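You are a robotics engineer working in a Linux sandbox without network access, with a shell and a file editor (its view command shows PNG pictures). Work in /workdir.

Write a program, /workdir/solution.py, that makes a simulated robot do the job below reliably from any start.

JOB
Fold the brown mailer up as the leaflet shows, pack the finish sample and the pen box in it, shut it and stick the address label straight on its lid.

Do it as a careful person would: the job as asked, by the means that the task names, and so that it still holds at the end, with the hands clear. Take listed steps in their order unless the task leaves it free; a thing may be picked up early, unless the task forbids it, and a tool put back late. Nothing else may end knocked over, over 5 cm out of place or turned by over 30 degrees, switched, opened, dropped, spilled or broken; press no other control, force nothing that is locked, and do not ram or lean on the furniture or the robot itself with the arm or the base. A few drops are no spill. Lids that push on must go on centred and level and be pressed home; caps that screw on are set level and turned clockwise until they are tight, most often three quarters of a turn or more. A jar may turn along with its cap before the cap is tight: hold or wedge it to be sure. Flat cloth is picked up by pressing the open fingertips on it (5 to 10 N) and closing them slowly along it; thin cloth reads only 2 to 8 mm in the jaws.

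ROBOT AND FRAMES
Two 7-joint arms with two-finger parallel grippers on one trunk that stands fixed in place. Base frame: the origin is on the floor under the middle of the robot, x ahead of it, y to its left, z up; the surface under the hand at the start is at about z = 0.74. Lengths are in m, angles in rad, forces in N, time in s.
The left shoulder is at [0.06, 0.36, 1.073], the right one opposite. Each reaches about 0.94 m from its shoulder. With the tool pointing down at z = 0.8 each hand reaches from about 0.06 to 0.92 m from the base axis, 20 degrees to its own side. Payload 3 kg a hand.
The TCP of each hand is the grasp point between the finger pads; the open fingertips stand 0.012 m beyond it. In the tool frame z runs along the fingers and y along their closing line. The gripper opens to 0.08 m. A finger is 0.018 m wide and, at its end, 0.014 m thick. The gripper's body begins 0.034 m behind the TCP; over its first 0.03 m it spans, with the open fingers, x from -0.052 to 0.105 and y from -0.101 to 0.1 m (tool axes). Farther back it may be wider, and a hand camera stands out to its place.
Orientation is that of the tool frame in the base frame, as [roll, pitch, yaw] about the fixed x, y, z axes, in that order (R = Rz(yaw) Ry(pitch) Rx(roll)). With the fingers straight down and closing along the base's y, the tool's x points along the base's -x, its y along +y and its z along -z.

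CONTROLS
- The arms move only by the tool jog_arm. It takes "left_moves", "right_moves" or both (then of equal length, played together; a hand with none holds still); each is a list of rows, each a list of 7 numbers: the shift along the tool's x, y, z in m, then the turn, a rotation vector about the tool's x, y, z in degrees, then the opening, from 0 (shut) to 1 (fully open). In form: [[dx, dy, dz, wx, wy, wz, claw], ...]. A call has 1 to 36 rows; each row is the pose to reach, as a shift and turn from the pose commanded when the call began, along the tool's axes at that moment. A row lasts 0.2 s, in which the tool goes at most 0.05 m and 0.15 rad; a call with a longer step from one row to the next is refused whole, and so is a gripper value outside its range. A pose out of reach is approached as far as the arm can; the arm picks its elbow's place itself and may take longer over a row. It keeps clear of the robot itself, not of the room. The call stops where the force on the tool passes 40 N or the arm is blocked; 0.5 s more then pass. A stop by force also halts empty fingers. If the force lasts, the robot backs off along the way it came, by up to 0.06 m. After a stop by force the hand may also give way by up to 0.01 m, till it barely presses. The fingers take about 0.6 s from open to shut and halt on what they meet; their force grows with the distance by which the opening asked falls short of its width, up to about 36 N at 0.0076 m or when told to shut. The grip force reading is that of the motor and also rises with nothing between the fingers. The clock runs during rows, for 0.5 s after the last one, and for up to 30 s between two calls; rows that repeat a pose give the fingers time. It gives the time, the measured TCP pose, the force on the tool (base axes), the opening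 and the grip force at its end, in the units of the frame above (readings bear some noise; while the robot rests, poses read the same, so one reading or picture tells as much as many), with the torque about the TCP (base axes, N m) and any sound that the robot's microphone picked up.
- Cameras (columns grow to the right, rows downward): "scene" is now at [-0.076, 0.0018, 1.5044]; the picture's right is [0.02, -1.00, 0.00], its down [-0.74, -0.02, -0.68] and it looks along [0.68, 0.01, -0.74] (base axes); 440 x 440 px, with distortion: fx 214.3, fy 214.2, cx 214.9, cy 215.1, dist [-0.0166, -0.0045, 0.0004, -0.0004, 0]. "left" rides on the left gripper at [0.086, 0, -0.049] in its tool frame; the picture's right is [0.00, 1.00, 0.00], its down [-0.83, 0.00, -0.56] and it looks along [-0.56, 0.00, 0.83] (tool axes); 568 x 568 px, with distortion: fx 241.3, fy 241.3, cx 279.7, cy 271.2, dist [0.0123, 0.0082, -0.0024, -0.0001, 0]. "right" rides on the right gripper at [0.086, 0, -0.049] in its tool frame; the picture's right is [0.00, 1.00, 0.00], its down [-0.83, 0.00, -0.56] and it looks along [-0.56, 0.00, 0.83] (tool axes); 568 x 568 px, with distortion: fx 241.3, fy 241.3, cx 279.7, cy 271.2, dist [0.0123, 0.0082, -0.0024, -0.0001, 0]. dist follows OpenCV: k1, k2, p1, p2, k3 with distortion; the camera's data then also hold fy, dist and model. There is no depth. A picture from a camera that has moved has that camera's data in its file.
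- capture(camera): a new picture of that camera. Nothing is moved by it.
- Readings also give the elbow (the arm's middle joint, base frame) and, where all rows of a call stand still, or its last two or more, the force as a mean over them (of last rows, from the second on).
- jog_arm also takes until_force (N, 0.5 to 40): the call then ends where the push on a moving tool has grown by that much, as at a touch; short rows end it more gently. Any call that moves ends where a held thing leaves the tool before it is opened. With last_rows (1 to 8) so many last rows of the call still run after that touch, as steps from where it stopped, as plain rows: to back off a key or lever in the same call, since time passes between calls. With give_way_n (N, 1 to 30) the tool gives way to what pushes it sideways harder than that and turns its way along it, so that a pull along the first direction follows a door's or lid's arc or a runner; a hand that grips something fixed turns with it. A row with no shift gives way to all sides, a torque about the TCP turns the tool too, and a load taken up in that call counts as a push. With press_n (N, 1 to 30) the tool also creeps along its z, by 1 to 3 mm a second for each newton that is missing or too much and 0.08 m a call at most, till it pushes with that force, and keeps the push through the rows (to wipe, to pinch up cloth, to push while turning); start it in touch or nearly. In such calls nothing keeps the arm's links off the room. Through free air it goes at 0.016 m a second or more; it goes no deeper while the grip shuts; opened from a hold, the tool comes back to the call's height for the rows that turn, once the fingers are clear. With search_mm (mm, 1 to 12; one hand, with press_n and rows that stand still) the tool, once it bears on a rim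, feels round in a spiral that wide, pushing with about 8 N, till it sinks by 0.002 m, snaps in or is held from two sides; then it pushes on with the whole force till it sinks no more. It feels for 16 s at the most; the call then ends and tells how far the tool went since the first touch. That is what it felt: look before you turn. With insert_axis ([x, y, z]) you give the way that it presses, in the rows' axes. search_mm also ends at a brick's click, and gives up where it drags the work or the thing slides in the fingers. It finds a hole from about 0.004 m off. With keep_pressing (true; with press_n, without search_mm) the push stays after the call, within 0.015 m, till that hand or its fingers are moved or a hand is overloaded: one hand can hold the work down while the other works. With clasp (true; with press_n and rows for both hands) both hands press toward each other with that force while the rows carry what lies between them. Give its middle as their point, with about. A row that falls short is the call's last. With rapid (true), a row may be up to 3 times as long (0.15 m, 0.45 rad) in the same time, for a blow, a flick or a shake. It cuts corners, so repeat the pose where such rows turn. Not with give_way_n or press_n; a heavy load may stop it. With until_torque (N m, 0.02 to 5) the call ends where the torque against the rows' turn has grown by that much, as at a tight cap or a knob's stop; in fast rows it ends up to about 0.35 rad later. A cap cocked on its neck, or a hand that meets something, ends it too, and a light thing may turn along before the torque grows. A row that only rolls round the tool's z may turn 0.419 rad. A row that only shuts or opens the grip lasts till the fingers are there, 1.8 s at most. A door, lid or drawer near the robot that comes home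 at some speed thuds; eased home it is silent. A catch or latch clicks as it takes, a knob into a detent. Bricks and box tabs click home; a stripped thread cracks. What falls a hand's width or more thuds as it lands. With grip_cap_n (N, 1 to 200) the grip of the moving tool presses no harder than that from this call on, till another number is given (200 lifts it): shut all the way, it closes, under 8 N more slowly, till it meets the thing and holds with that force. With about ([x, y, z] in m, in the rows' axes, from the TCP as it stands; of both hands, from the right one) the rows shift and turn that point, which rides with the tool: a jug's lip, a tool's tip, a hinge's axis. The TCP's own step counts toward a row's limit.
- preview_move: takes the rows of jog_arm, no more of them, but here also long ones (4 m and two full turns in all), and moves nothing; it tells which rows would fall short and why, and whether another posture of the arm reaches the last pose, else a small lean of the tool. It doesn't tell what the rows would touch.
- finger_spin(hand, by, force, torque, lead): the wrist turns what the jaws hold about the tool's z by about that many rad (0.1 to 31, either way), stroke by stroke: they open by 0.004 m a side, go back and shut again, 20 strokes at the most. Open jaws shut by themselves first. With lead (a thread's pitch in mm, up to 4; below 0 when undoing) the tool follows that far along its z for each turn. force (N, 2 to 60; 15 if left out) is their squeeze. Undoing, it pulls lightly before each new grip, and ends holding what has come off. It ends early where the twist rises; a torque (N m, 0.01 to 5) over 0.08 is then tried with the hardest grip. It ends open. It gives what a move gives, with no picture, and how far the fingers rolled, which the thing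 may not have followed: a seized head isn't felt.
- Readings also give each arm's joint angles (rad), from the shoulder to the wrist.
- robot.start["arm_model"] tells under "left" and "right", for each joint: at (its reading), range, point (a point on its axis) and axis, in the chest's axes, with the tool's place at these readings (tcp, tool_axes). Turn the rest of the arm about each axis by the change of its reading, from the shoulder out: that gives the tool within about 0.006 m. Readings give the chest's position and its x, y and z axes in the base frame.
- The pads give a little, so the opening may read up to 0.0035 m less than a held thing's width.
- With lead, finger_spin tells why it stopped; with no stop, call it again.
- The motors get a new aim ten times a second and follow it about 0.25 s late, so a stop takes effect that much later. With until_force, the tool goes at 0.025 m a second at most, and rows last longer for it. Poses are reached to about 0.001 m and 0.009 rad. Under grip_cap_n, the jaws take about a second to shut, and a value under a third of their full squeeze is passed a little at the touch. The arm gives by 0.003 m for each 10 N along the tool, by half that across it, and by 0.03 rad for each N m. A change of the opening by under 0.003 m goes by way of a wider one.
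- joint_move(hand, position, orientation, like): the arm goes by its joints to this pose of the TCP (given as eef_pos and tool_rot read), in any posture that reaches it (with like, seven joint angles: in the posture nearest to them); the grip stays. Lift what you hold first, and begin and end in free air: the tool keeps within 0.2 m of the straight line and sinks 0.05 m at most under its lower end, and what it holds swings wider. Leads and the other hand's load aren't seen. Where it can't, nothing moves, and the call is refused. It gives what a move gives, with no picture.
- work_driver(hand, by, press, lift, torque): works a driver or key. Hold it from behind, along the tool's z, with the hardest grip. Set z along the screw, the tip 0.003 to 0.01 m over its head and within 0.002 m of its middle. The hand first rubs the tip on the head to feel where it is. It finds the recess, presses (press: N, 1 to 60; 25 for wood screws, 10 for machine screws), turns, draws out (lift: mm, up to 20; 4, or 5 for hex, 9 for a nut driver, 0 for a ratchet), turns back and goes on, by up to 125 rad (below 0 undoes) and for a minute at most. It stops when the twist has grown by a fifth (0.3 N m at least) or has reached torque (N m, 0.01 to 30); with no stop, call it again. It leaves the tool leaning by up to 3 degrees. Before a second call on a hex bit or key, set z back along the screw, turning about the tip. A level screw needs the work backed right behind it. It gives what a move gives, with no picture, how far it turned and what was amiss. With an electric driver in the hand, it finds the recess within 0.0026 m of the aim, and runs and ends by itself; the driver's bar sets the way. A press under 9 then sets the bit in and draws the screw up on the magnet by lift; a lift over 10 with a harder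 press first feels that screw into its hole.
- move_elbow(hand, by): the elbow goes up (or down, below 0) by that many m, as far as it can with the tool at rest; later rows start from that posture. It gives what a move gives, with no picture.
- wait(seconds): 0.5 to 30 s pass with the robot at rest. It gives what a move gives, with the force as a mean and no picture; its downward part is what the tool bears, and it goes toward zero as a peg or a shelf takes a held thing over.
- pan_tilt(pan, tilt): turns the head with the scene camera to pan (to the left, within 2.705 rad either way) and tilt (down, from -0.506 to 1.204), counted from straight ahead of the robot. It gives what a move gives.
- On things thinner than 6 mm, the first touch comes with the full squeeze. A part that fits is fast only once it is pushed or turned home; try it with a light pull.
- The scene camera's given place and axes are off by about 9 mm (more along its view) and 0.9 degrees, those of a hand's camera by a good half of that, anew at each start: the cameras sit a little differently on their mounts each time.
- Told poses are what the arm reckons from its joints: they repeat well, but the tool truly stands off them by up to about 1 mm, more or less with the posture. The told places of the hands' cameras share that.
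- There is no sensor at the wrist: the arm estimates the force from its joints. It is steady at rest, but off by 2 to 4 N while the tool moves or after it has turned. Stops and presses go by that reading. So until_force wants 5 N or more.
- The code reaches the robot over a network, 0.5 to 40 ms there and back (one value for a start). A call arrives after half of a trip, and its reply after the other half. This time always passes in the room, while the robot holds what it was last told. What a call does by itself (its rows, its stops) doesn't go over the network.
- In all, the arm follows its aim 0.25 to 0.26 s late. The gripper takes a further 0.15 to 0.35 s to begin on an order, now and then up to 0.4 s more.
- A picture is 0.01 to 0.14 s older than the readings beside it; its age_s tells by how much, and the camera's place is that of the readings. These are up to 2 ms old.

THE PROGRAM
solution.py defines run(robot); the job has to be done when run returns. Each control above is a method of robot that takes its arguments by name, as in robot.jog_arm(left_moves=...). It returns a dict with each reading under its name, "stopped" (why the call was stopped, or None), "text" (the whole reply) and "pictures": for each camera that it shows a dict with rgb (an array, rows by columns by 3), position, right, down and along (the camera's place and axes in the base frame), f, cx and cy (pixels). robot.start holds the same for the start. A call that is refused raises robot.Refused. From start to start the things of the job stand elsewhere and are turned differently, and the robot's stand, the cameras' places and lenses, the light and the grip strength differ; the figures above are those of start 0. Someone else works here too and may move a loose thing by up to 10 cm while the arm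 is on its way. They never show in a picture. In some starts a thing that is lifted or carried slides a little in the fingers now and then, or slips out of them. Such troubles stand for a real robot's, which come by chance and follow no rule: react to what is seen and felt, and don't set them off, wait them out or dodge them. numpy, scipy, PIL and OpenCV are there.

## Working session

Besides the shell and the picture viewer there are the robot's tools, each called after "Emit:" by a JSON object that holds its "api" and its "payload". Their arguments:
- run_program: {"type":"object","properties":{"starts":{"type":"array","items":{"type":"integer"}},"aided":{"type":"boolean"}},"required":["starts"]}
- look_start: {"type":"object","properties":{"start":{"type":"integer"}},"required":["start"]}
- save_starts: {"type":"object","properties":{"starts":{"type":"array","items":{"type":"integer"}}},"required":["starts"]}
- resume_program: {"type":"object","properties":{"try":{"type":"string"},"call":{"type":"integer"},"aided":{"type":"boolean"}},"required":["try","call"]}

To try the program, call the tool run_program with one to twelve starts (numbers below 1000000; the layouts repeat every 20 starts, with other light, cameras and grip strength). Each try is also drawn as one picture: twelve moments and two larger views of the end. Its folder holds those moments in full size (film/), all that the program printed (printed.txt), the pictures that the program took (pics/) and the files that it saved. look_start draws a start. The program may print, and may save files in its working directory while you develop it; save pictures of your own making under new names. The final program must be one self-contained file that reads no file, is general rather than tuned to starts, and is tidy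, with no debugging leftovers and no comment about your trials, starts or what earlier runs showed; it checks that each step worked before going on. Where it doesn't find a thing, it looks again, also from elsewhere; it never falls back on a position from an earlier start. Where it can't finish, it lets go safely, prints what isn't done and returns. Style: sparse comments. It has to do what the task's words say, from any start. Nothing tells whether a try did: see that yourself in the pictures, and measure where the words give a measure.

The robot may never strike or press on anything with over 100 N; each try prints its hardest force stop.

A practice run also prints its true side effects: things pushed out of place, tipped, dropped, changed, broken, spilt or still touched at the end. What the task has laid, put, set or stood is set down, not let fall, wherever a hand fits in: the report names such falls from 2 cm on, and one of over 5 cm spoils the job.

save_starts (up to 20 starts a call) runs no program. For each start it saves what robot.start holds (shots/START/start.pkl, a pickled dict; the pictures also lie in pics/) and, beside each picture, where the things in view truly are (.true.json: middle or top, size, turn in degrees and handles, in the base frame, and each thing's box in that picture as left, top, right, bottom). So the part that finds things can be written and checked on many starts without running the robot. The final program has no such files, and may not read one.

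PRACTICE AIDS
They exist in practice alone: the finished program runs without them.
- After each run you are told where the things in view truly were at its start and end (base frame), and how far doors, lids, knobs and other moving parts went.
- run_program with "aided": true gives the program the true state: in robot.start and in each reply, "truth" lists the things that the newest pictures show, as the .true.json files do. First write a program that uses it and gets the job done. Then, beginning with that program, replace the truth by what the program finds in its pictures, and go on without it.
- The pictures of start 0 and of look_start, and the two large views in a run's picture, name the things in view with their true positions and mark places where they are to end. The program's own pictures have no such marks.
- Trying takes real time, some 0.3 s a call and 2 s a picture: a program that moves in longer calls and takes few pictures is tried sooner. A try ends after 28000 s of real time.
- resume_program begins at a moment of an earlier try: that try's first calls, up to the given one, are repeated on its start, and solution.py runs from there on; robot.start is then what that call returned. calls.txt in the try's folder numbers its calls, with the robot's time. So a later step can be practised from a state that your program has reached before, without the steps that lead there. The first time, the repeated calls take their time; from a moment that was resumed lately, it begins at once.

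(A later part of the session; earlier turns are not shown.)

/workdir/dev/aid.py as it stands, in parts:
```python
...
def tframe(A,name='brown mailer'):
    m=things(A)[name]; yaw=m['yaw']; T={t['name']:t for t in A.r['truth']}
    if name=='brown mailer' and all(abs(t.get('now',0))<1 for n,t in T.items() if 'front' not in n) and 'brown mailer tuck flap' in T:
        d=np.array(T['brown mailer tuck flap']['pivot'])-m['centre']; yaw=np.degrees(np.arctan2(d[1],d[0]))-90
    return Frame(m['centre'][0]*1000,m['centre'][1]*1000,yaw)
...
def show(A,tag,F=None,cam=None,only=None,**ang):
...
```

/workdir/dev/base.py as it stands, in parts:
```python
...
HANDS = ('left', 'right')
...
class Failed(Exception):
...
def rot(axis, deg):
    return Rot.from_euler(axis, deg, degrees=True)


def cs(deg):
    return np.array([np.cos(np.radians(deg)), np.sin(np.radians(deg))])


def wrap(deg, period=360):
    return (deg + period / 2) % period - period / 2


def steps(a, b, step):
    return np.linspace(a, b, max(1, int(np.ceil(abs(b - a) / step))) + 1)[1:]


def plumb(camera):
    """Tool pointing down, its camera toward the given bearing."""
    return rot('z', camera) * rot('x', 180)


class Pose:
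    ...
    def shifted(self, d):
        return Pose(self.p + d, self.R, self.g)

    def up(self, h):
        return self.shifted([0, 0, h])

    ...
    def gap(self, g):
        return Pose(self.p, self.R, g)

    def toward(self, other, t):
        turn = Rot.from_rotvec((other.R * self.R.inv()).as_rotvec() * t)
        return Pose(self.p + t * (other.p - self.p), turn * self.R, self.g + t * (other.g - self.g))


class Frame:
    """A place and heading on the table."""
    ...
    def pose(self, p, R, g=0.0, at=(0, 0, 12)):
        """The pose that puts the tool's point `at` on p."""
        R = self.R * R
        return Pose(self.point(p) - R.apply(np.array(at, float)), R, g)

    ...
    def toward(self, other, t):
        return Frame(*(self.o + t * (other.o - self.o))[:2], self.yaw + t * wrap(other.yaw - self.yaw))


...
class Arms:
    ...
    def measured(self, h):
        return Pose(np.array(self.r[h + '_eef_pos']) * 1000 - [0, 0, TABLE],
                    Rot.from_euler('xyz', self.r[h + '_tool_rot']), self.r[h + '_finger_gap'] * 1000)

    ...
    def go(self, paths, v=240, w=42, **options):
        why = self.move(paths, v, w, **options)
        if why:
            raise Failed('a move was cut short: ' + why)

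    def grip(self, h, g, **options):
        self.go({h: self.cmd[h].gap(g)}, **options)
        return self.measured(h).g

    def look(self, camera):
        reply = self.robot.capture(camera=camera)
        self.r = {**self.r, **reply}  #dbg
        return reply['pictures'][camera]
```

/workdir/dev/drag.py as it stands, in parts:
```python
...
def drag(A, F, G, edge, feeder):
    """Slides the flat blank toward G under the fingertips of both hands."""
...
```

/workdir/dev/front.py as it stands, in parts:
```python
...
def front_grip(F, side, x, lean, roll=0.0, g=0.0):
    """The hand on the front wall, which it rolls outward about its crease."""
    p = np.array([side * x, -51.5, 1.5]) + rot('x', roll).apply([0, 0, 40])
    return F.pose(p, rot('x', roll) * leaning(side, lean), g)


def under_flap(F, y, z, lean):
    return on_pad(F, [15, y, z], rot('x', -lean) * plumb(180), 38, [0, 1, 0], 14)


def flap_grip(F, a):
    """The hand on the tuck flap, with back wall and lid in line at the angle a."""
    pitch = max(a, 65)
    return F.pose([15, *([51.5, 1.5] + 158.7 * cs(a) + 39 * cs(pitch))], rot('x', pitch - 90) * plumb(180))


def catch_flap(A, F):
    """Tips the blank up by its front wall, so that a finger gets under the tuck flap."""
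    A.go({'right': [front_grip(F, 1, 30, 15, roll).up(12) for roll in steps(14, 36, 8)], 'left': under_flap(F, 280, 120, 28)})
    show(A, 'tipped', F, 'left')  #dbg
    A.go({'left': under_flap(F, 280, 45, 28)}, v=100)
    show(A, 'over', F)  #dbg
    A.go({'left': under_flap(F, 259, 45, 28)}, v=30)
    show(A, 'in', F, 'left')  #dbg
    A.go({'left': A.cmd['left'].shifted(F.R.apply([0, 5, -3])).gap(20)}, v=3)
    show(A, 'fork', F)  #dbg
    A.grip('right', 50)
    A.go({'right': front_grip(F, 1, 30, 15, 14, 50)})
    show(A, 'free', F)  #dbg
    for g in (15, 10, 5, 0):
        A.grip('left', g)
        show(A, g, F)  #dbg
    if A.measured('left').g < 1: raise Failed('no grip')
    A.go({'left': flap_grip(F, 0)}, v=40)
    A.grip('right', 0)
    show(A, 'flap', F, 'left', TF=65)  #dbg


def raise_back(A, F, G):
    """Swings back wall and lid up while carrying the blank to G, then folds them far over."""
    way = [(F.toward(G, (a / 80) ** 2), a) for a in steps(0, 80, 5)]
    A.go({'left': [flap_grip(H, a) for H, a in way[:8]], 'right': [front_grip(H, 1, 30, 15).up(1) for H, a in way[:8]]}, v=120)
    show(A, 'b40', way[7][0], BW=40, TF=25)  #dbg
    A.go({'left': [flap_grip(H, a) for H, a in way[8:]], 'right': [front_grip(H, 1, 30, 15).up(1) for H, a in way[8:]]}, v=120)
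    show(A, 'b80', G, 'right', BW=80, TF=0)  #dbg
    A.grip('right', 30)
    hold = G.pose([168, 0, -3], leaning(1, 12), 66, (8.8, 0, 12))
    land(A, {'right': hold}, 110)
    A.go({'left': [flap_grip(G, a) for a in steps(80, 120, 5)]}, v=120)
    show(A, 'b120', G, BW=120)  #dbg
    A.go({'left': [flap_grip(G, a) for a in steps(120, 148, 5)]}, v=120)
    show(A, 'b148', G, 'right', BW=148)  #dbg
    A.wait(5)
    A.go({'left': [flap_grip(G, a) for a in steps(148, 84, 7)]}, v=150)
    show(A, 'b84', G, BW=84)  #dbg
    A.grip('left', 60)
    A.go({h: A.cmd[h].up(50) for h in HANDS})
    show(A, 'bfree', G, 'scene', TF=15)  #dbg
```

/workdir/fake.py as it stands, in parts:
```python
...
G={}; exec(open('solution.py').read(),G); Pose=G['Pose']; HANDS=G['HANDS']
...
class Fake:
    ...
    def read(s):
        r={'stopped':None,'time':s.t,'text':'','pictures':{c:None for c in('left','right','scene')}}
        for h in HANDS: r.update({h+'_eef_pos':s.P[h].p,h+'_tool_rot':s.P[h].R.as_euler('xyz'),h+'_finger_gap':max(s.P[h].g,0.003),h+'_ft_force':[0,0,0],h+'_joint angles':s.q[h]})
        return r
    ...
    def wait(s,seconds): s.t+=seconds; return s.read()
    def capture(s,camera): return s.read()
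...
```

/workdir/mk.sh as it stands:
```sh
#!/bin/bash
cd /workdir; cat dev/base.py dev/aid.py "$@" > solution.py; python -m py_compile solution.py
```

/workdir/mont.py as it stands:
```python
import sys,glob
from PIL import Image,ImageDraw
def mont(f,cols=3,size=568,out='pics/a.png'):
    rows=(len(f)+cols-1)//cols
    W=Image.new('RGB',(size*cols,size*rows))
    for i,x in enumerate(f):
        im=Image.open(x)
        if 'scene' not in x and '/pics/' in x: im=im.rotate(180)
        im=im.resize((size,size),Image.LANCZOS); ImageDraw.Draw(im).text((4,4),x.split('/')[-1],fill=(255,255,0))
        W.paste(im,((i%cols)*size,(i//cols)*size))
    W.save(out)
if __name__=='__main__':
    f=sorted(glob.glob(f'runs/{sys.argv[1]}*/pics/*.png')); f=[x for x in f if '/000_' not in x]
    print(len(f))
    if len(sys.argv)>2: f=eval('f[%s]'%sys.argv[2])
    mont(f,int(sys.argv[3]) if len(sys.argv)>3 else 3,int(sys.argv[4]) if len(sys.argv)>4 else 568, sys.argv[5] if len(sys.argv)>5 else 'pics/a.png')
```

```bash
cd /workdir; python - <<'EOF'
s=open('dev/front.py').read()
a=s.index("def catch_flap"); b=s.index("    A.go({'left': under_flap(F, 280, 45, 28)}")
s=s[:a]+'''def catch_flap(A, F):
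    """Seesaws the blank on the table's edge, so that a finger gets under the tuck flap."""
    A.go({'right': front_grip(F, 1, 30, 15).up(1), 'left': under_flap(F, 280, 120, 35)}, v=120)
    show(A, 'out', F)  #dbg
    A.go({'right': front_grip(F, 1, 30, 15, 10).up(-8)}, v=20)
    show(A, 'tipped', F, 'left')  #dbg
    raise Failed('x')
'''+s[b:]
open('dev/front.py','w').write(s)
EOF
cat > dev/e2.py <<'EOF'
def trial(robot):
    A=Arms(robot); F=Frame(265+10,80,-90); A.cmd['right'].g=0
    catch_flap(A,F); raise_back(A,F,Frame(480,150,-90))
JOINTS=1
EOF
./mk.sh dev/front.py dev/e2.py; sed -n 24,40p runs/028_start16/calls.txt | tr '\n' ';'; python mont.py 028 1:5 4 400
```

```text
24 47.6 s jog_arm;25 48.5 s jog_arm;26 50.6 s jog_arm;27 52.3 s jog_arm;28 52.3 s capture;29 53.6 s jog_arm;30 54.9 s jog_arm;31 54.9 s capture;32 59.0 s jog_arm;33 61.0 s jog_arm;34 62.4 s jog_arm;35 63.3 s jog_arm;36 64.2 s jog_arm;37 65.6 s jog_arm;38 66.5 s jog_arm;39 66.5 s capture;40 66.5 s capture;9
```

View /workdir/pics/a.png

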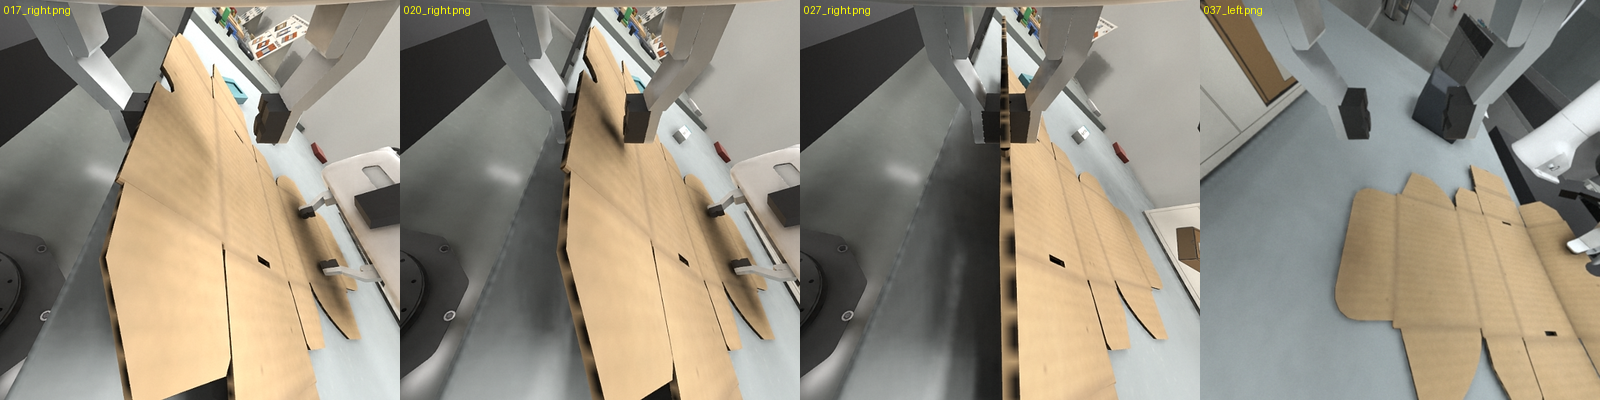

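```bash
cd /workdir; python - <<'EOF'
s=open('dev/front.py').read()
a=s.index("    raise Failed('x')"); b=s.index("    if A.measured('left').g < 1")
s=s[:a]+'''    A.go({'left': under_flap(F, 280, 33, 35)}, v=100)
    show(A, 'over', F)  #dbg
    A.go({'left': under_flap(F, 251, 33, 35)}, v=40)
    show(A, 'in', F, 'left')  #dbg
    A.go({'right': front_grip(F, 1, 30, 15, 14)})
    A.grip('right', 60)
    show(A, 'free', F)  #dbg
    A.go({'left': [A.cmd['left'].gap(g) for g in steps(38, 0, 3)]})
    A.grip('left', 0)
    show(A, 'shut', F, 'left')  #dbg
'''+s[b:]
s=s.replace("39 * cs(pitch)","29 * cs(pitch)").replace("max(a, 65)","max(a, 55)")
open('dev/front.py','w').write(s)
EOF
./mk.sh dev/front.py dev/e2.py
```

```text
(no output)
```

Emit:
{"api": "resume_program", "payload": {"try": "028_start16", "call": 26, "aided": true}}

```text
start 16: the program ran to its end; ended at 98 s after 29 calls; force stops 0; side effects: none; picture: runs/029_start16/film.png
truly, at the start (base frame, m): brown mailer middle [0.455, 0.114, 0.741], turned -66.0 degrees; finish sample middle [0.369, 0.372, 0.748], turned 56.0 degrees; brown mailer inside top [0.458, 0.116, 0.743], turned -66.0 degrees; pen box middle [0.522, 0.359, 0.748], turned -124.0 degrees; address label middle [0.426, -0.245, 0.815], turned -100.0 degrees; leaflet middle [0.815, 0.008, 0.873], turned -94.0 degrees; brown mailer left lid wing middle [0.563, 0.265, 0.741], turned to 0.0 degrees (shut 90.0, open 0.0); brown mailer left back ear middle [0.485, 0.24, 0.741], turned to 0.0 degrees (shut 90.0, open 0.0); brown mailer right inner wall middle [0.528, -0.048, 0.741], turned to -0.0 degrees (shut 90.0, open 0.0); brown mailer left inner wall middle [0.382, 0.276, 0.741], turned to -0.0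 degrees (shut 90.0, open 0.0); brown mailer right back ear middle [0.569, 0.053, 0.741], turned to 0.0 degrees (shut 90.0, open 0.0); brown mailer right wall top middle [0.514, -0.019, 0.741], turned to -0.0 degrees (shut 90.0, open 0.0); brown mailer right lid wing middle [0.64, 0.094, 0.741], turned to 0.0 degrees (shut 90.0, open 0.0); brown mailer left wall top middle [0.395, 0.247, 0.741], turned to -0.0 degrees (shut 90.0, open 0.0); brown mailer right outer wall middle [0.501, 0.011, 0.741], turned to -0.0 degrees (shut 90.0, open 0.0); brown mailer left outer wall middle [0.408, 0.217, 0.741], turned to -0.0 degrees (shut 90.0, open 0.0)
truly, at the end (base frame, m): brown mailer middle [0.429, 0.15, 0.743], turned -90.0 degrees; finish sample middle [0.373, 0.401, 0.748], turned 63.0 degrees; brown mailer inside top [0.433, 0.15, 0.744], turned -90.0 degrees; pen box middle [0.527, 0.362, 0.748], turned -123.0 degrees; address label middle [0.426, -0.245, 0.815], turned -100.0 degrees; brown mailer right back ear middle [0.501, 0.048, 0.765], turned to 0.1 degrees (shut 90.0, open 0.0); brown mailer right inner wall middle [0.431, -0.028, 0.742], turned to 1.8 degrees (shut 90.0, open 0.0); brown mailer right wall top middle [0.431, 0.004, 0.742], turned to 0.6 degrees (shut 90.0, open 0.0); brown mailer tuck flap middle [0.549, 0.153, 0.908], turned to 2.8 degrees (shut 90.0, open 0.0); brown mailer right outer wall middle [0.43, 0.037, 0.743], turned to -3.4 degrees (shut 90.0, open 0.0); brown mailer right lid wing middle [0.534, 0.059, 0.835], turned to -1.0 degrees (shut 90.0, open 0.0); brown mailer right front ear middle [0.368, 0.047, 0.771], turned to -0.1 degrees (shut 90.0, open 0.0); brown mailer lid middle [0.533, 0.152, 0.834], turned to 31.4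 degrees (shut 90.0, open 0.0); brown mailer back wall middle [0.502, 0.151, 0.764], turned to 45.7 degrees (shut 90.0, open 0.0); brown mailer left lid wing middle [0.532, 0.246, 0.833], turned to 0.5 degrees (shut 90.0, open 0.0); brown mailer front wall middle [0.367, 0.15, 0.77], turned to 67.6 degrees (shut 90.0, open 0.0)
truly, parts that move: brown mailer left lid wing turns from 90 (shut) to 0 (open) degrees: 0 at the start, 0 to 0.5 on the way, 0.5 at the end; brown mailer left back ear turns from 90 (shut) to 0 (open) degrees: 0 at the start, 0 to 0.5 on the way, 0.4 at the end; brown mailer right inner wall turns from 90 (shut) to 0 (open) degrees: -0 at the start, -0 to 15.2 on the way, 1.8 at the end; brown mailer left inner wall turns from 90 (shut) to 0 (open) degrees: -0 at the start, -0 to -0 on the way, -0 at the end; brown mailer right back ear turns from 90 (shut) to 0 (open) degrees: 0 at the start, 0 to 0.1 on the way, 0.1 at the end; brown mailer right wall top turns from 90 (shut) to 0 (open) degrees: -0 at the start, -0.6 to 10.7 on the way, 0.6 at the end; brown mailer right lid wing turns from 90 (shut) to 0 (open) degrees: 0 at the start, -1 to 0.2 on the way, -1 at the end; brown mailer left wall top turns from 90 (shut) to 0 (open) degrees: -0 at the start, -0 to 0.5 on the way, 0.5 at the end
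out t=52 M(1 -1 3) 0/3 FW=92 l(0 4 -1|38.3) r(-1 1 6|2.6) q[0.2,0.6,0.3,1.7,0.1,1.4,-1.1] [0.7,0.4,0.2,2.6,-1.1,-0.1,0.4]
tipped t=54 M(1 -6 12) 0/24 FW=104 l(4 5 -1|38.3) r(2 -5 6|2.6) q[0.2,0.6,0.3,1.7,0.1,1.4,-1.1] [1.8,0.5,-0.7,2.6,-0.9,-0.3,0.5]
over t=55 M(1 -7 10) 0/20 BW=-9 FW=102 L=-10 TF=-3 l(1 2 0|38.3) r(0 -8 8|2.6) q[0.3,0.8,0.3,1.7,0.1,1.2,-1.1] [1.8,0.5,-0.7,2.6,-0.9,-0.3,0.5]
in t=57 M(1 -7 10) 0/20  l(2 4 0|38.3) r(0 -7 8|2.6) q[0.3,0.7,0.3,1.8,0.1,1.2,-1.1] [1.8,0.5,-0.7,2.6,-0.9,-0.3,0.5]
free t=60 M(1 0 5) 0/7 BW=1 FW=68 L=-2 TF=0 l(1 2 -2|38.3) r(-1 0 2|60.1) q[0.3,0.7,0.3,1.8,0.1,1.2,-1.1] [2.0,0.5,-0.9,2.7,-0.8,-0.3,0.5]
shut t=70 M(1 7 1) 0/0 L=7 TF=44 l(0 1 -1|3.3) r(-1 0 2|60.1) q[0.2,0.7,0.3,1.8,0.1,1.2,-1.1] [2.0,0.5,-0.9,2.7,-0.8,-0.3,0.5]
flap t=72 M(0 4 1) 0/0 FW=74 L=4 TF=47 l(4 -1 0|3.3) r(-1 3 5|2.6) q[0.3,0.8,0.3,1.8,0.1,1.2,-1.1] [2.0,0.5,-0.9,2.7,-0.8,-0.3,0.5]
b40 t=74 M(1 -7 18) 0/19 BW=7 FW=110 L=6 ROW=2 TF=24 l(0 5 -2|3.0) r(0 -6 12|2.6) q[0.2,0.6,0.3,1.8,0.1,1.4,-1.1] [0.4,0.5,0.5,2.5,-0.9,0.1,0.2]
b80 t=77 M(1 -4 8) 0/8 BW=63 FW=99 L=10 TF=0 l(2 4 -1|3.0) r(2 -6 10|2.6) q[0.2,0.3,0.2,2.1,0.0,1.0,-1.2] [0.1,0.8,0.7,2.1,-0.7,0.4,-0.2]
b120 t=85 M(0 -50 2) 1/0 BW=84 FW=68 L=30 ROW=0 TF=8 l(-1 2 7|3.0) r(-2 4 18|66.0) q[0.0,-0.1,0.4,2.7,-1.4,0.2,0.2] [-0.1,0.8,0.6,2.2,-0.8,0.3,-0.4]
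b148 t=87 M(0 -50 2) 1/0 BW=88 L=74 TF=-12 l(0 5 1|3.0) r(-2 3 19|66.0) q[0.2,0.1,0.7,2.9,-2.1,0.9,1.3] [-0.1,0.8,0.6,2.2,-0.8,0.3,-0.4]
b84 t=95 M(6 -50 26) 1/1 BW=50 L=24 RIW=15 ROW=-26 RWT=10 TF=9 l(4 0 -7|3.0) r(-2 2 20|66.3) q[0.2,0.2,0.3,2.1,-0.0,0.9,-1.1] [-0.1,0.8,0.6,2.2,-0.8,0.3,-0.4]
bfree t=98 M(0 -51 3) 0/1 BW=46 L=31 RIW=2 ROW=-3 RWT=1 TF=3 l(0 5 -2|60.1) r(-2 -1 2|66.3) q[0.2,0.1,0.3,2.1,0.0,1.0,-1.2] [-0.2,0.7,0.7,2.3,-0.7,0.3,-0.5]
```

```bash
cd /workdir; python - <<'EOF'
s=open('dev/front.py').read()
a=s.index("def flap_grip"); b=s.index("def catch_flap")
s=s[:a]+'''def flap_grip(F, wall, lid, flap):
    """The hand on the tuck flap, with the three panels at these angles to the table."""
    return F.pose([15, *([51.5, 1.5] + 59.2 * cs(wall) + 99.5 * cs(lid) + 29 * cs(flap))], rot('x', flap - 90) * plumb(180))


'''+s[b:]
s=s.replace("flap_grip(F, 0)","flap_grip(F, 0, 0, 55)")
a=s.index("def raise_back")
s=s[:a]+'''def raise_back(A, F, G):
    """Breaks the back wall's crease, bends the lid backward and pushes the wall far over with it."""
    last = np.array([0, 0, 55, 0, 0])
    for stage in ((0, 0, 90, -15, .2), (50, 50, 100, -15, .3), (92, 92, 110, 5, .3), (22, 22, 58, 0, .3), (38, 14, 58, 0, .3),
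                  (70, 22, 65, 0, .5), (110, 45, 85, 10, 1), (155, 75, 100, 20, 1), (90, 50, 85, 0, 1)):
        way = [last + t * (stage - last) for t in steps(0, 1, 6 / np.abs(stage - last).max())]
        A.go({'left': [flap_grip(F.toward(G, k[4]), *k[:3]) for k in way],
              'right': [front_grip(F.toward(G, k[4]), 1, 30, 15, k[3]).up(1) for k in way]}, v=130)
        last = way[-1]
        show(A, stage[:3], F.toward(G, stage[4]), BW=stage[0], L=stage[1] - stage[0], TF=stage[2] - stage[1], FW=90 - stage[3])  #dbg
        if stage[0] > 150:
            A.wait(4)
    A.grip('left', 60)
    A.go({'left': A.cmd['left'].up(50)})
    show(A, 'bfree', G, 'scene left', BW=90, L=-40, TF=35)  #dbg


'''
open('dev/front.py','w').write(s)
EOF
cat > dev/e2.py <<'EOF'
def trial(robot):
    A=Arms(robot); F=Frame(265+10,80,-90); A.cmd['right'].g=0; A.cmd['left'].g=0
    raise_back(A,F,Frame(460,130,-90))
def dry(robot,F):
    A=Arms(robot); A.go({'left':flap_grip(F,0,0,55),'right':front_grip(F,1,30,15)}); show(A,'0',F,FW=90,TF=55); raise_back(A,F,Frame(460,130,-90))
EOF
./mk.sh dev/front.py dev/e2.py; python fake.py 275 80 -90; awk '$2>68 && $2<75' runs/029_start16/calls.txt
```

```text
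(50, 50, 100) t=7 n=9 l.body/r.l6=-3@8 l.pilot/r.l6=8@8 l.body/r.l7=9@8 l.body/r.pilot=9@4 l.body/r.body=11@3
(92, 92, 110) t=9 n=7 l.body/r.l6=-11@6 l.body/r.l7=-5@6 l.pilot/r.l6=0@1 r.body/L=5@6 r.pilot/TF=6@6
(22, 22, 58) t=12 n=12 l.body/r.l6=-7@0 l.body/r.l7=-1@0 l.pilot/r.l6=7@0
(155, 75, 100) t=18 n=8 l.body/r.l6=-1@7 l.body/r.l7=1@7 l.tip-/r.body=4@7 l.fin-/r.body=6@7 l.body/r.body=9@7 l.body/r.pilot=9@7
(90, 50, 85) t=25 n=11 l.body/r.pilot=0@2 l.body/r.l6=0@2 l.body/r.l7=5@0 l.tip-/r.body=8@0 l.fin-/r.body=11@0 l.body/r.body=13@0
total 27
35 68.9 s jog_arm
36 69.6 s jog_arm
37 69.6 s capture
38 70.3 s jog_arm
39 71.6 s jog_arm
40 71.6 s capture
41 74.5 s jog_arm
```

```bash
cd /workdir; sed -i 's/(50, 50, 100, -15, .3), (92, 92, 110, 5, .3)/(45, 45, 85, -10, .3), (82, 82, 100, 15, .3)/; s/(155, 75, 100, 20, 1)/(155, 73, 92, 24, 1)/; s/(110, 45, 85, 10, 1)/(110, 45, 80, 12, 1)/' dev/front.py; ./mk.sh dev/front.py dev/e2.py; python fake.py 275 80 -90
```

```text
(155, 73, 92) t=18 n=8 l.body/r.pilot=0@4 l.body/r.body=9@7
(90, 50, 85) t=25 n=11 l.body/r.pilot=11@0 l.body/r.body=14@0
total 26
```

Emit:
{"api": "resume_program", "payload": {"try": "029_start16", "call": 40, "aided": true}}

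```text
start 16: the program ran to its end; ended at 97 s after 14 calls; force stops 0; side effects: parcel front is still touched; picture: runs/030_start16/film.png
truly, at the start (base frame, m): brown mailer middle [0.455, 0.114, 0.741], turned -66.0 degrees; finish sample middle [0.369, 0.372, 0.748], turned 56.0 degrees; brown mailer inside top [0.458, 0.116, 0.743], turned -66.0 degrees; pen box middle [0.522, 0.359, 0.748], turned -124.0 degrees; address label middle [0.426, -0.245, 0.815], turned -100.0 degrees; leaflet middle [0.815, 0.008, 0.873], turned -94.0 degrees; brown mailer left lid wing middle [0.563, 0.265, 0.741], turned to 0.0 degrees (shut 90.0, open 0.0); brown mailer left back ear middle [0.485, 0.24, 0.741], turned to 0.0 degrees (shut 90.0, open 0.0); brown mailer right inner wall middle [0.528, -0.048, 0.741], turned to -0.0 degrees (shut 90.0, open 0.0); brown mailer left inner wall middle [0.382, 0.276, 0.741], turned to -0.0 degrees (shut 90.0, open 0.0); brown mailer right back ear middle [0.569, 0.053, 0.741], turned to 0.0 degrees (shut 90.0, open 0.0); brown mailer right wall top middle [0.514, -0.019, 0.741], turned to -0.0 degrees (shut 90.0, open 0.0); brown mailer right lid wing middle [0.64, 0.094, 0.741], turned to 0.0 degrees (shut 90.0, open 0.0); brown mailer left wall top middle [0.395, 0.247, 0.741], turned to -0.0 degrees (shut 90.0, open 0.0); brown mailer right outer wall middle [0.501, 0.011, 0.741], turned to -0.0 degrees (shut 90.0, open 0.0); brown mailer left outer wall middle [0.408, 0.217, 0.741], turned to -0.0 degrees (shut 90.0, open 0.0)
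truly, at the end (base frame, m): brown mailer middle [0.457, 0.129, 0.741], turned -90.0 degrees; finish sample middle [0.372, 0.379, 0.748], turned 61.0 degrees; brown mailer inside top [0.461, 0.129, 0.743], turned -90.0 degrees; pen box middle [0.539, 0.365, 0.748], turned -115.0 degrees; address label middle [0.426, -0.245, 0.815], turned -100.0 degrees; brown mailer front wall middle [0.406, 0.129, 0.771], turned to 90.8 degrees (shut 90.0, open 0.0); brown mailer right front ear middle [0.406, 0.027, 0.77], turned to -0.3 degrees (shut 90.0, open 0.0); brown mailer tuck flap middle [0.612, 0.13, 0.884], turned to 4.9 degrees (shut 90.0, open 0.0); brown mailer right outer wall middle [0.457, 0.016, 0.742], turned to 0.8 degrees (shut 90.0, open 0.0); brown mailer right wall top middle [0.457, -0.017, 0.742], turned to 0.4 degrees (shut 90.0, open 0.0); brown mailer left front ear middle [0.406, 0.232, 0.77], turned to -0.3 degrees (shut 90.0, open 0.0); brown mailer back wall middle [0.535, 0.129, 0.755], turned to 27.9 degrees (shut 90.0, open 0.0); brown mailer right back ear middle [0.533, 0.027, 0.755], turned to 0.1 degrees (shut 90.0, open 0.0); brown mailer lid middle [0.582, 0.129, 0.814], turned to 37.0 degrees (shut 90.0, open 0.0); brown mailer left outer wall middle [0.457, 0.242, 0.742], turned to 0.5 degrees (shut 90.0, open 0.0); brown mailer right inner wall middle [0.457, -0.048, 0.743], turned to -0.0 degrees (shut 90.0, open 0.0)
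truly, parts that move: brown mailer left lid wing turns from 90 (shut) to 0 (open) degrees: 0 at the start, 0 to 0.5 on the way, 0.5 at the end; brown mailer left back ear turns from 90 (shut) to 0 (open) degrees: 0 at the start, 0 to 0 on the way, 0 at the end; brown mailer right inner wall turns from 90 (shut) to 0 (open) degrees: -0 at the start, -0 to -0 on the way, -0 at the end; brown mailer left inner wall turns from 90 (shut) to 0 (open) degrees: -0 at the start, -0 to -0 on the way, -0 at the end; brown mailer right back ear turns from 90 (shut) to 0 (open) degrees: 0 at the start, 0 to 0.1 on the way, 0.1 at the end; brown mailer right wall top turns from 90 (shut) to 0 (open) degrees: -0 at the start, -0 to 0.5 on the way, 0.4 at the end; brown mailer right lid wing turns from 90 (shut) to 0 (open) degrees: 0 at the start, 0 to 0.2 on the way, 0.2 at the end; brown mailer left wall top turns from 90 (shut) to 0 (open) degrees: -0 at the start, -0 to -0 on the way, -0 at the end
(0, 0, 90) t=74 M(1 -1 1) 0/0 BW=1 FW=105 L=4 TF=84 l(2 -3 -2|2.6) r(-1 0 14|2.6)
(45, 45, 85) t=76 M(2 -10 17) 0/17 BW=12 FW=120 L=11 TF=46 l(1 8 -1|2.6) r(2 -8 12|2.6)
(82, 82, 100) t=78 M(1 -4 7) 0/6 BW=67 FW=82 L=12 ROW=2 TF=16 l(0 6 -1|2.6) r(-3 -3 14|2.6)
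(22, 22, 58) t=81 M(1 1 7) 0/6 BW=14 FW=95 L=0 TF=37 l(1 -2 -3|2.6) r(0 4 12|2.6)
(38, 14, 58) t=82 M(1 1 5) 0/4 BW=17 FW=93 L=0 TF=36 l(0 0 -3|2.6) r(0 5 12|2.6)
(70, 22, 65) t=84 M(1 -6 2) 0/1 BW=36 FW=93 L=3 TF=26 l(3 3 -3|2.6) r(2 -4 16|2.6)
(110, 45, 80) t=86 M(1 -13 1) 0/0 BW=56 FW=83 L=13 TF=13 l(2 9 6|2.6) r(2 -13 21|3.3)
(155, 73, 92) t=88 M(1 -5 1) 0/0 BW=53 FW=67 L=69 TF=-30 l(0 6 2|2.6) r(3 -7 17|2.6)
(90, 50, 85) t=95 M(1 -4 7) 0/6 BW=34 FW=97 L=36 TF=9 l(-1 3 -3|2.6) r(2 -4 16|2.6)
bfree t=97 M(1 -3 1) 0/0 BW=28 FW=91 L=37 TF=5 l(-1 3 -3|60.1) r(-1 -1 14|2.6)
```

```bash
cd /workdir; cat > dev/front.py <<'EOF'
def leaning(side, deg):
    """Fingers closing along the mailer's y, camera outward, wrist leaning out to that side."""
    return rot('y', side * deg) * plumb(90 - 90 * side)


def on_pad(F, p, R, g, toward, over=0.0):
    """Puts p on the pad of the finger that lies toward the given direction, `over` mm from its tip."""
    return F.pose(p, R, g, (0, np.sign(R.apply([0, 1, 0]) @ toward) * g / 2, 12 - over))


def hover(A, goals, height):
    """Rises to the given height, crosses over and stays there."""
    def high(P):
        return P.up(max(0.0, height - P.p[2]))
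    A.go({h: [high(A.cmd[h]), high(P)] for h, P in goals.items()})


def land(A, goals, height=90):
    hover(A, goals, height)
    A.go({h: P.up(max(0.0, 24 - P.p[2])) for h, P in goals.items()}, v=200)
    A.go(goals, v=14)


def touch_down(A, h, depth):
    """Lowers what the hand holds till it meets the table; returns the height of the fingertips."""
    if not A.move({h: A.cmd[h].up(-depth)}, v=8, until_force=6):
        raise Failed('the card in the %s hand does not reach the table' % h)
    return A.measured(h).p[2] - 12


def fork(A, h):
    """Shuts the fingers slowly on a panel whose edge lies on one of them, which turns the panel up."""
    A.go({h: [A.cmd[h].up(-0.3 * i).gap(g) for i, g in enumerate(steps(A.cmd[h].g, 0, 3.5))]})
    if not 1 < A.grip(h, 0) < 5:
        raise Failed('the card slipped out of the %s hand' % h)


def between(a, b, step):
    a, b = np.array(a, float), np.array(b, float)
    return [a + t * (b - a) for t in steps(0, 1, step / max(np.abs(b - a).max(), 1e-6))]


def under_front(F, y, z, lean):
    return on_pad(F, [30, y, z], rot('x', lean) * plumb(0), 54, [0, -1, 0], 14)


def front_grip(F, side, x, lean, roll=0.0, g=0.0, r=40.0):
    """The hand on the front wall, r from its crease, about which it rolls the wall outward."""
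    p = np.array([side * x, -51.5, 1.5]) + rot('x', roll).apply([0, 0, r])
    return F.pose(p, rot('x', roll) * leaning(side, lean), g)


def raise_front(A, F):
    """Lifts the front wall where it overhangs the table, creases it and keeps hold of it."""
    hold = F.pose([10, 160, -1], rot('x', -18) * plumb(90), 70, (8.8, 0, 12))
    land(A, {'left': hold, 'right': under_front(F, -124, 26, 20)})
    A.go({'right': [under_front(F, -124, 0, 20), under_front(F, -108, 0, 20), under_front(F, -105, 28, 25),
                    under_front(F, -99, 50, 35)]}, v=40)
    show(A, 'under', F)  #dbg
    A.go({'right': A.cmd['right'].shifted(F.R.apply([0, -8, -9])).gap(20)}, v=6)
    A.go({'left': [hold.up(30), under_flap(F, 220, 120)]})
    fork(A, 'right')
    show(A, 'fgrip', F)  #dbg
    A.go({'right': [front_grip(F, 1, 30, 0, roll, r=42) for roll in steps(35, 0, 8)]})
    r = touch_down(A, 'right', 22)
    show(A, 'r%.0f' % r, F)  #dbg
    A.go({'right': [front_grip(F, 1, 30, 0, roll, r=r) for roll in steps(0, -34, 8)]})
    show(A, 'f124', F, FW=124)  #dbg
    A.wait(5)
    A.go({'right': [front_grip(F, 1, 30, 0, roll, r=r) for roll in steps(-34, 16, 8)]})
    A.grip('right', 14)
    show(A, 'loose', F, FW=74)  #dbg
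    A.go({'right': front_grip(F, 1, 30, 20, 16, 14)})
    A.grip('right', 0)


def under_flap(F, y, z):
    return on_pad(F, [0, y, z], rot('x', -35) * plumb(180), 38, [0, 1, 0], 14)


def flap_grip(F, r, wall, flap):
    """The hand on the tuck flap, r from its crease; back wall and lid lie in line. Angles are to the table."""
    return F.pose([0, *([51.5, 1.5] + 158.7 * cs(wall) + r * cs(flap))], rot('x', flap - 90) * plumb(180))


def catch_flap(A, F):
    """Seesaws the blank on the table's edge at F, so that a finger gets under the tuck flap, and grips that."""
    A.go({'right': front_grip(F, 1, 30, 20).up(1), 'left': under_flap(F, 282, 100)}, v=120)
    A.go({'right': front_grip(F, 1, 30, 20, 12).up(-10)}, v=20)
    show(A, 'tipped', F, 'left')  #dbg
    A.go({'left': under_flap(F, 282, 33)}, v=100)
    A.go({'left': under_flap(F, 252, 33)}, v=40)
    show(A, 'in', F)  #dbg
    A.go({'right': front_grip(F, 1, 30, 20, 14)})
    A.grip('right', 60)
    fork(A, 'left')
    show(A, 'shut', F)  #dbg
    A.go({'left': [flap_grip(F, 36, 0, a) for a in steps(55, 90, 8)]}, v=60)
    r = touch_down(A, 'left', 26)
    show(A, 'r%.0f' % r, F, TF=90)  #dbg
    A.go({'left': [flap_grip(F, r, 0, a) for a in steps(90, 55, 8)]})
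    A.grip('right', 0)
    show(A, 'flap', F, TF=55)  #dbg
    return r - 1.5


def raise_back(A, F, G, r):
    """Swings back wall and lid up while carrying the blank to G, then folds them far over."""
    last = (0, 55, 14, 0)
    for stage in ((45, 50, -5, 0.4), (80, 65, 10, 0.7), (104, 86, 24, 1), (48, 54, 17, 1)):
        way = [(F.toward(G, t), wall, flap, roll) for wall, flap, roll, t in between(last, stage, 6)]
        A.go({'left': [flap_grip(H, r, wall, flap) for H, wall, flap, _ in way],
              'right': [front_grip(H, 1, 30, 20, roll).up(1) for H, _, _, roll in way]}, v=140)
        last = stage
        show(A, stage, way[-1][0], BW=stage[0], TF=stage[1] - stage[0], FW=90 - stage[2])  #dbg
    A.grip('right', 24)
    show(A, 'relaxed', G)  #dbg
    land(A, {'right': G.pose([172, 0, -5], leaning(1, 12), 62, (8.8, 0, 12))}, 85)
    show(A, 'held', G)  #dbg
    A.go({'left': [flap_grip(G, r + 3, *k) for k in between((48, 44), (100, 82), 6)]}, v=140)
    show(A, 'b100', G, BW=100, TF=-18)  #dbg
    A.go({'left': [flap_grip(G, r + 3, *k) for k in between((100, 82), (153, 129), 6)]}, v=140)
    show(A, 'b153', G, BW=153, TF=-24)  #dbg
    A.wait(5)
    A.go({'left': [flap_grip(G, r + 3, *k) for k in between((153, 129), (84, 86), 7)]}, v=160)
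    show(A, 'b84', G, BW=84, TF=0)  #dbg
    A.grip('left', 50)
    A.go({h: A.cmd[h].up(50) for h in HANDS})
    show(A, 'bfree', G, 'scene')  #dbg


EOF
cat >> dev/aid.py <<'EOF'
import json
LOG={}; RESUME={}
class Arms(Arms):
    def __init__(s,robot):
        super().__init__(robot); k='%.1f'%robot.start['time']
        if RESUME and robot.start['time']>0:
            k=min(RESUME,key=lambda t:abs(float(t)-robot.start['time'])); s.cmd={h:Pose(v[:3],Rot.from_rotvec(v[3:6]),v[6]) for h,v in RESUME[k].items()}; LOG[k]=RESUME[k]
    def note(s): LOG['%.2f'%s.r['time']]={h:np.r_[P.p,P.R.as_rotvec(),P.g].round(5).tolist() for h,P in s.cmd.items()}
    def move(s,*a,**k):
        w=super().move(*a,**k); s.note(); return w
    def wait(s,t): super().wait(t); s.note()
    def swing(s,*a,**k): super().swing(*a,**k); s.note()
def run(robot):
    try: trial(robot)
    except Failed as e:
        print('FAILED',str(e)[:70])
        for c in('scene','left','right'): robot.capture(camera=c)
    finally: json.dump(LOG,open('cmd.json','w'))
EOF
cat > mk.sh <<'EOF'
#!/bin/bash
# mk.sh [-r RUN] files...
cd /workdir; R=""; if [ "$1" = "-r" ]; then R=$2; shift; shift; fi
cat dev/base.py dev/aid.py "$@" > solution.py
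if [ -n "$R" ]; then echo "RESUME=$(cat $(find runs/${R}_* -name cmd.json | head -1))" >> solution.py; fi
python -m py_compile solution.py
EOF
cat > dev/e1.py <<'EOF'
EDGE=243
def park(A,I,T):
    R=plumb(0 if abs(wrap(I.yaw-150))<90 else 180); P=I.pose([0,0,5],R,80); Q=Pose([*T,P.p[2]+0.5],P.R,0)
    hover(A,{'left':P},70); A.go({'left':P},v=120); A.grip('left',0); hover(A,{'left':Q},60); show(A,'carry'); A.go({'left':Q},v=60); A.grip('left',80); A.go({'left':A.cmd['left'].up(50)})
def trial(robot):
    A=Arms(robot); F=tframe(A); feeder=Frame(469,-252,-100); G=Frame(EDGE+72,80,-90)
    park(A,tframe(A,'pen box'),(680,400)); park(A,tframe(A,'finish sample'),(600,480))
    for i in range(5):
        if np.linalg.norm(F.o-G.o)<8 and abs(wrap(F.yaw-G.yaw))<3: break
        drag(A,F,G,EDGE,feeder); A.look('scene'); F=tframe(A); show(A,'now',G)
    raise_front(A,F); F=Frame(EDGE+8,80,-90); r=catch_flap(A,F); raise_back(A,F,Frame(445,140,-90),r)
def dry(robot,F):
    global touch_down,fork
    touch_down=lambda A,h,d:28; fork=lambda A,h:A.grip(h,0)
    A=Arms(robot); F=Frame(EDGE+72,80,-90)
    raise_front(A,F); F=Frame(EDGE+8,80,-90); r=catch_flap(A,F); raise_back(A,F,Frame(445,140,-90),r)
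EOF
./mk.sh dev/front.py dev/drag.py dev/e1.py; python fake.py 455 114 -66
```

```text
under t=11 n=43 left UNREACH j2 0.203@28 l.fore/r.l6=-101@22 l.fore/r.j6=-59@42 l.fore/r.pilot=-23@42 l.fore/r.l7=-14@18 l.fore/r.fore=-9@32 r.fin+/table=-1@32
fgrip t=17 n=24 left UNREACH j2 0.471@22 l.fore/r.l6=-90@0 l.fore/r.j6=-66@14 l.fore/r.fore=-28@14 l.fore/r.pilot=-22@0 l.fore/r.l7=-5@0 l.fore/r.body=0@6
r28 t=18 n=5 l.fore/r.l6=-61@4 l.fore/r.j6=2@1
f124 t=20 n=5 l.fore/r.l6=-46@0 l.fore/r.j6=-26@3 l.body/r.l6=-8@4
loose t=27 n=8 l.fore/r.l6=-47@4 l.fore/r.j6=-26@0
tipped t=32 n=12 left UNREACH j2 0.482@6 r.tip+/FW=-3@11 l.fore/r.l6=-1@0 r.fin+/FW=5@11
in t=34 n=8 left UNREACH j2 0.515@7 r.tip+/FW=-3@0 r.fin+/FW=5@0
shut t=37 n=3 left UNREACH j2 0.515@2 r.tip+/FW=-4@0 r.fin+/FW=4@0 l.fore/r.j6=13@0
r28 t=38 n=5 left UNREACH j2 0.526@4
flap t=40 n=6 left UNREACH j2 0.519@4 r.tip+/FW=-4@5 r.fin+/FW=4@5 l.fore/r.j6=13@4
(45, 50, -5, 0.4) t=42 n=8 left UNREACH j2 0.441@7 l.fore/r.l6=7@5
(80, 65, 10, 0.7) t=44 n=6 left UNREACH j2 0.435@5 l.fore/r.l6=9@3
(104, 86, 24, 1) t=45 n=4 left UNREACH j2 0.448@3
(48, 54, 17, 1) t=48 n=10 left UNREACH j2 0.464@9
held t=53 n=13 l.fore/r.l6=0@0
b100 t=55 n=9 left UNREACH j2 0.448@8
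b153 t=57 n=9 left UNREACH j2 0.450@8
b84 t=65 n=10 left UNREACH j2 0.471@9 l.fin+/TF=5@9
bfree t=66 n=3 left UNREACH j2 0.442@2
total 66
```

Emit:
{"api": "run_program", "payload": {"starts": [16], "aided": true}}

```text
start 16: the program ran to its end; ended at 63 s after 32 calls; force stops 0; side effects: parcel front is still touched; picture: runs/031_start16/film.png
truly, at the start (base frame, m): brown mailer middle [0.455, 0.114, 0.741], turned -66.0 degrees; finish sample middle [0.369, 0.372, 0.748], turned 56.0 degrees; brown mailer inside top [0.458, 0.116, 0.743], turned -66.0 degrees; pen box middle [0.522, 0.359, 0.748], turned -124.0 degrees; address label middle [0.426, -0.245, 0.815], turned -100.0 degrees; leaflet middle [0.815, 0.008, 0.873], turned -94.0 degrees; brown mailer left lid wing middle [0.563, 0.265, 0.741], turned to 0.0 degrees (shut 90.0, open 0.0); brown mailer left back ear middle [0.485, 0.24, 0.741], turned to 0.0 degrees (shut 90.0, open 0.0); brown mailer right inner wall middle [0.528, -0.048, 0.741], turned to -0.0 degrees (shut 90.0, open 0.0); brown mailer left inner wall middle [0.382, 0.276, 0.741], turned to -0.0 degrees (shut 90.0, open 0.0); brown mailer right back ear middle [0.569, 0.053, 0.741], turned to 0.0 degrees (shut 90.0, open 0.0); brown mailer right wall top middle [0.514, -0.019, 0.741], turned to -0.0 degrees (shut 90.0, open 0.0); brown mailer right lid wing middle [0.64, 0.094, 0.741], turned to 0.0 degrees (shut 90.0, open 0.0); brown mailer left wall top middle [0.395, 0.247, 0.741], turned to -0.0 degrees (shut 90.0, open 0.0); brown mailer right outer wall middle [0.501, 0.011, 0.741], turned to -0.0 degrees (shut 90.0, open 0.0); brown mailer left outer wall middle [0.408, 0.217, 0.741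], turned to -0.0 degrees (shut 90.0, open 0.0)
truly, at the end (base frame, m): brown mailer middle [0.32, 0.08, 0.754], turned -88.0 degrees; finish sample middle [0.6, 0.48, 0.748], turned 56.0 degrees; brown mailer inside top [0.325, 0.08, 0.755], turned -88.0 degrees; pen box middle [0.68, 0.401, 0.748], turned -124.0 degrees; address label middle [0.426, -0.245, 0.815], turned -100.0 degrees; brown mailer front wall middle [0.248, 0.078, 0.783], turned to 30.4 degrees (shut 90.0, open 0.0); brown mailer right front ear middle [0.252, -0.025, 0.783], turned to 0.3 degrees (shut 90.0, open 0.0); brown mailer right outer wall middle [0.324, -0.033, 0.754], turned to -0.1 degrees (shut 90.0, open 0.0); brown mailer tuck flap middle [0.555, 0.088, 0.742], turned to 1.3 degrees (shut 90.0, open 0.0); brown mailer left front ear middle [0.245, 0.18, 0.783], turned to 0.0 degrees (shut 90.0, open 0.0); brown mailer lid middle [0.48, 0.085, 0.741], turned to 2.9 degrees (shut 90.0, open 0.0); brown mailer right wall top middle [0.325, -0.066, 0.754], turned to 0.5 degrees (shut 90.0, open 0.0); brown mailer left lid wing middle [0.477, 0.179, 0.742], turned to 0.1 degrees (shut 90.0, open 0.0); brown mailer right lid wing middle [0.483, -0.008, 0.742], turned to 0.1 degrees (shut 90.0, open 0.0); brown mailer left outer wall middle [0.317, 0.193, 0.754], turned to -0.1 degrees (shut 90.0, open 0.0); brown mailer back wall middle [0.401, 0.083, 0.743], turned to 8.1 degrees (shut 90.0, open 0.0)
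truly, parts that move: brown mailer left lid wing turns from 90 (shut) to 0 (open) degrees: 0 at the start, 0 to 0.1 on the way, 0.1 at the end; brown mailer left back ear turns from 90 (shut) to 0 (open) degrees: 0 at the start, 0 to 0 on the way, 0 at the end; brown mailer right inner wall turns from 90 (shut) to 0 (open) degrees: -0 at the start, -0 to -0 on the way, -0 at the end; brown mailer left inner wall turns from 90 (shut) to 0 (open) degrees: -0 at the start, -0 to -0 on the way, -0 at the end; brown mailer right back ear turns from 90 (shut) to 0 (open) degrees: 0 at the start, 0 to 0.1 on the way, 0.1 at the end; brown mailer right wall top turns from 90 (shut) to 0 (open) degrees: -0 at the start, -0 to 0.5 on the way, 0.5 at the end; brown mailer right lid wing turns from 90 (shut) to 0 (open) degrees: 0 at the start, 0 to 0.1 on the way, 0.1 at the end; brown mailer left wall top turns from 90 (shut) to 0 (open) degrees: -0 at the start, -0 to 0.5 on the way, 0.5 at the end
carry t=6 M(455 114 1) -66/0  l(-2 1 -1|25.1) r(0 -1 0|79.9)
carry t=17 M(455 114 1) -66/0  l(0 1 -1|53.1) r(0 0 -2|79.9)
pressed t=27 M(0 0 1) 0/0  l(0 -1 12|0.0) r(0 -2 14|0.0)
dragged t=38 M(0 8 1) 2/0  l(-3 8 10|0.0) r(1 5 16|0.0)
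now t=39 M(0 6 2) 2/0  l(1 5 -3|0.0) r(-1 0 3|0.0)
under t=49 M(1 5 24) 0/15 BW=7 FW=2 L=8 l(1 3 9|70.3) r(1 -1 4|54.1)
FAILED the card slipped out of the right hand
```

```bash
cd /workdir; tail -9 runs/031_start16/calls.txt | tr '\n' ';'; ls runs/031_start16; python mont.py 031 -1: 1 500
```

```text
24 45.9 s jog_arm;25 49.2 s jog_arm;26 51.9 s jog_arm;27 54.8 s jog_arm;28 61.9 s jog_arm;29 62.6 s jog_arm;30 62.6 s capture;31 62.6 s capture;32 62.6 s capture;calls.txt
cmd.json
film
film.png
pics
printed.txt
solution.py
4
```

View /workdir/pics/a.png

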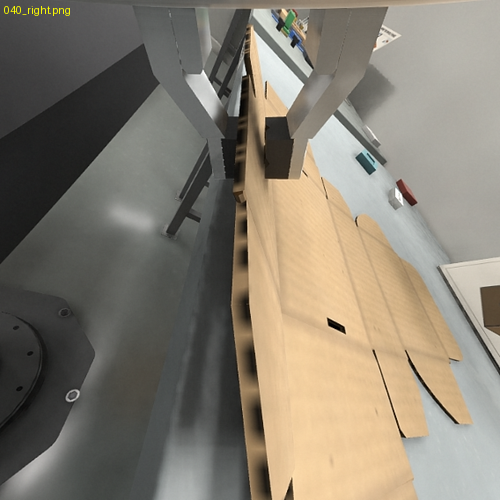

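```bash
cd /workdir; cat > dev/e2.py <<'EOF'
def trial(robot):
    A=Arms(robot); h='right'
    def st(t): show(A,t); print('   F',A.r[h+'_finger_force'])
    st('start'); A.wait(2); st('wait')
    for g in (20,0,20,10,0,14,7,3.4,0):
        A.grip(h,g); st(g)
EOF
./mk.sh -r 031 dev/front.py dev/e2.py
```

```text
(no output)
```

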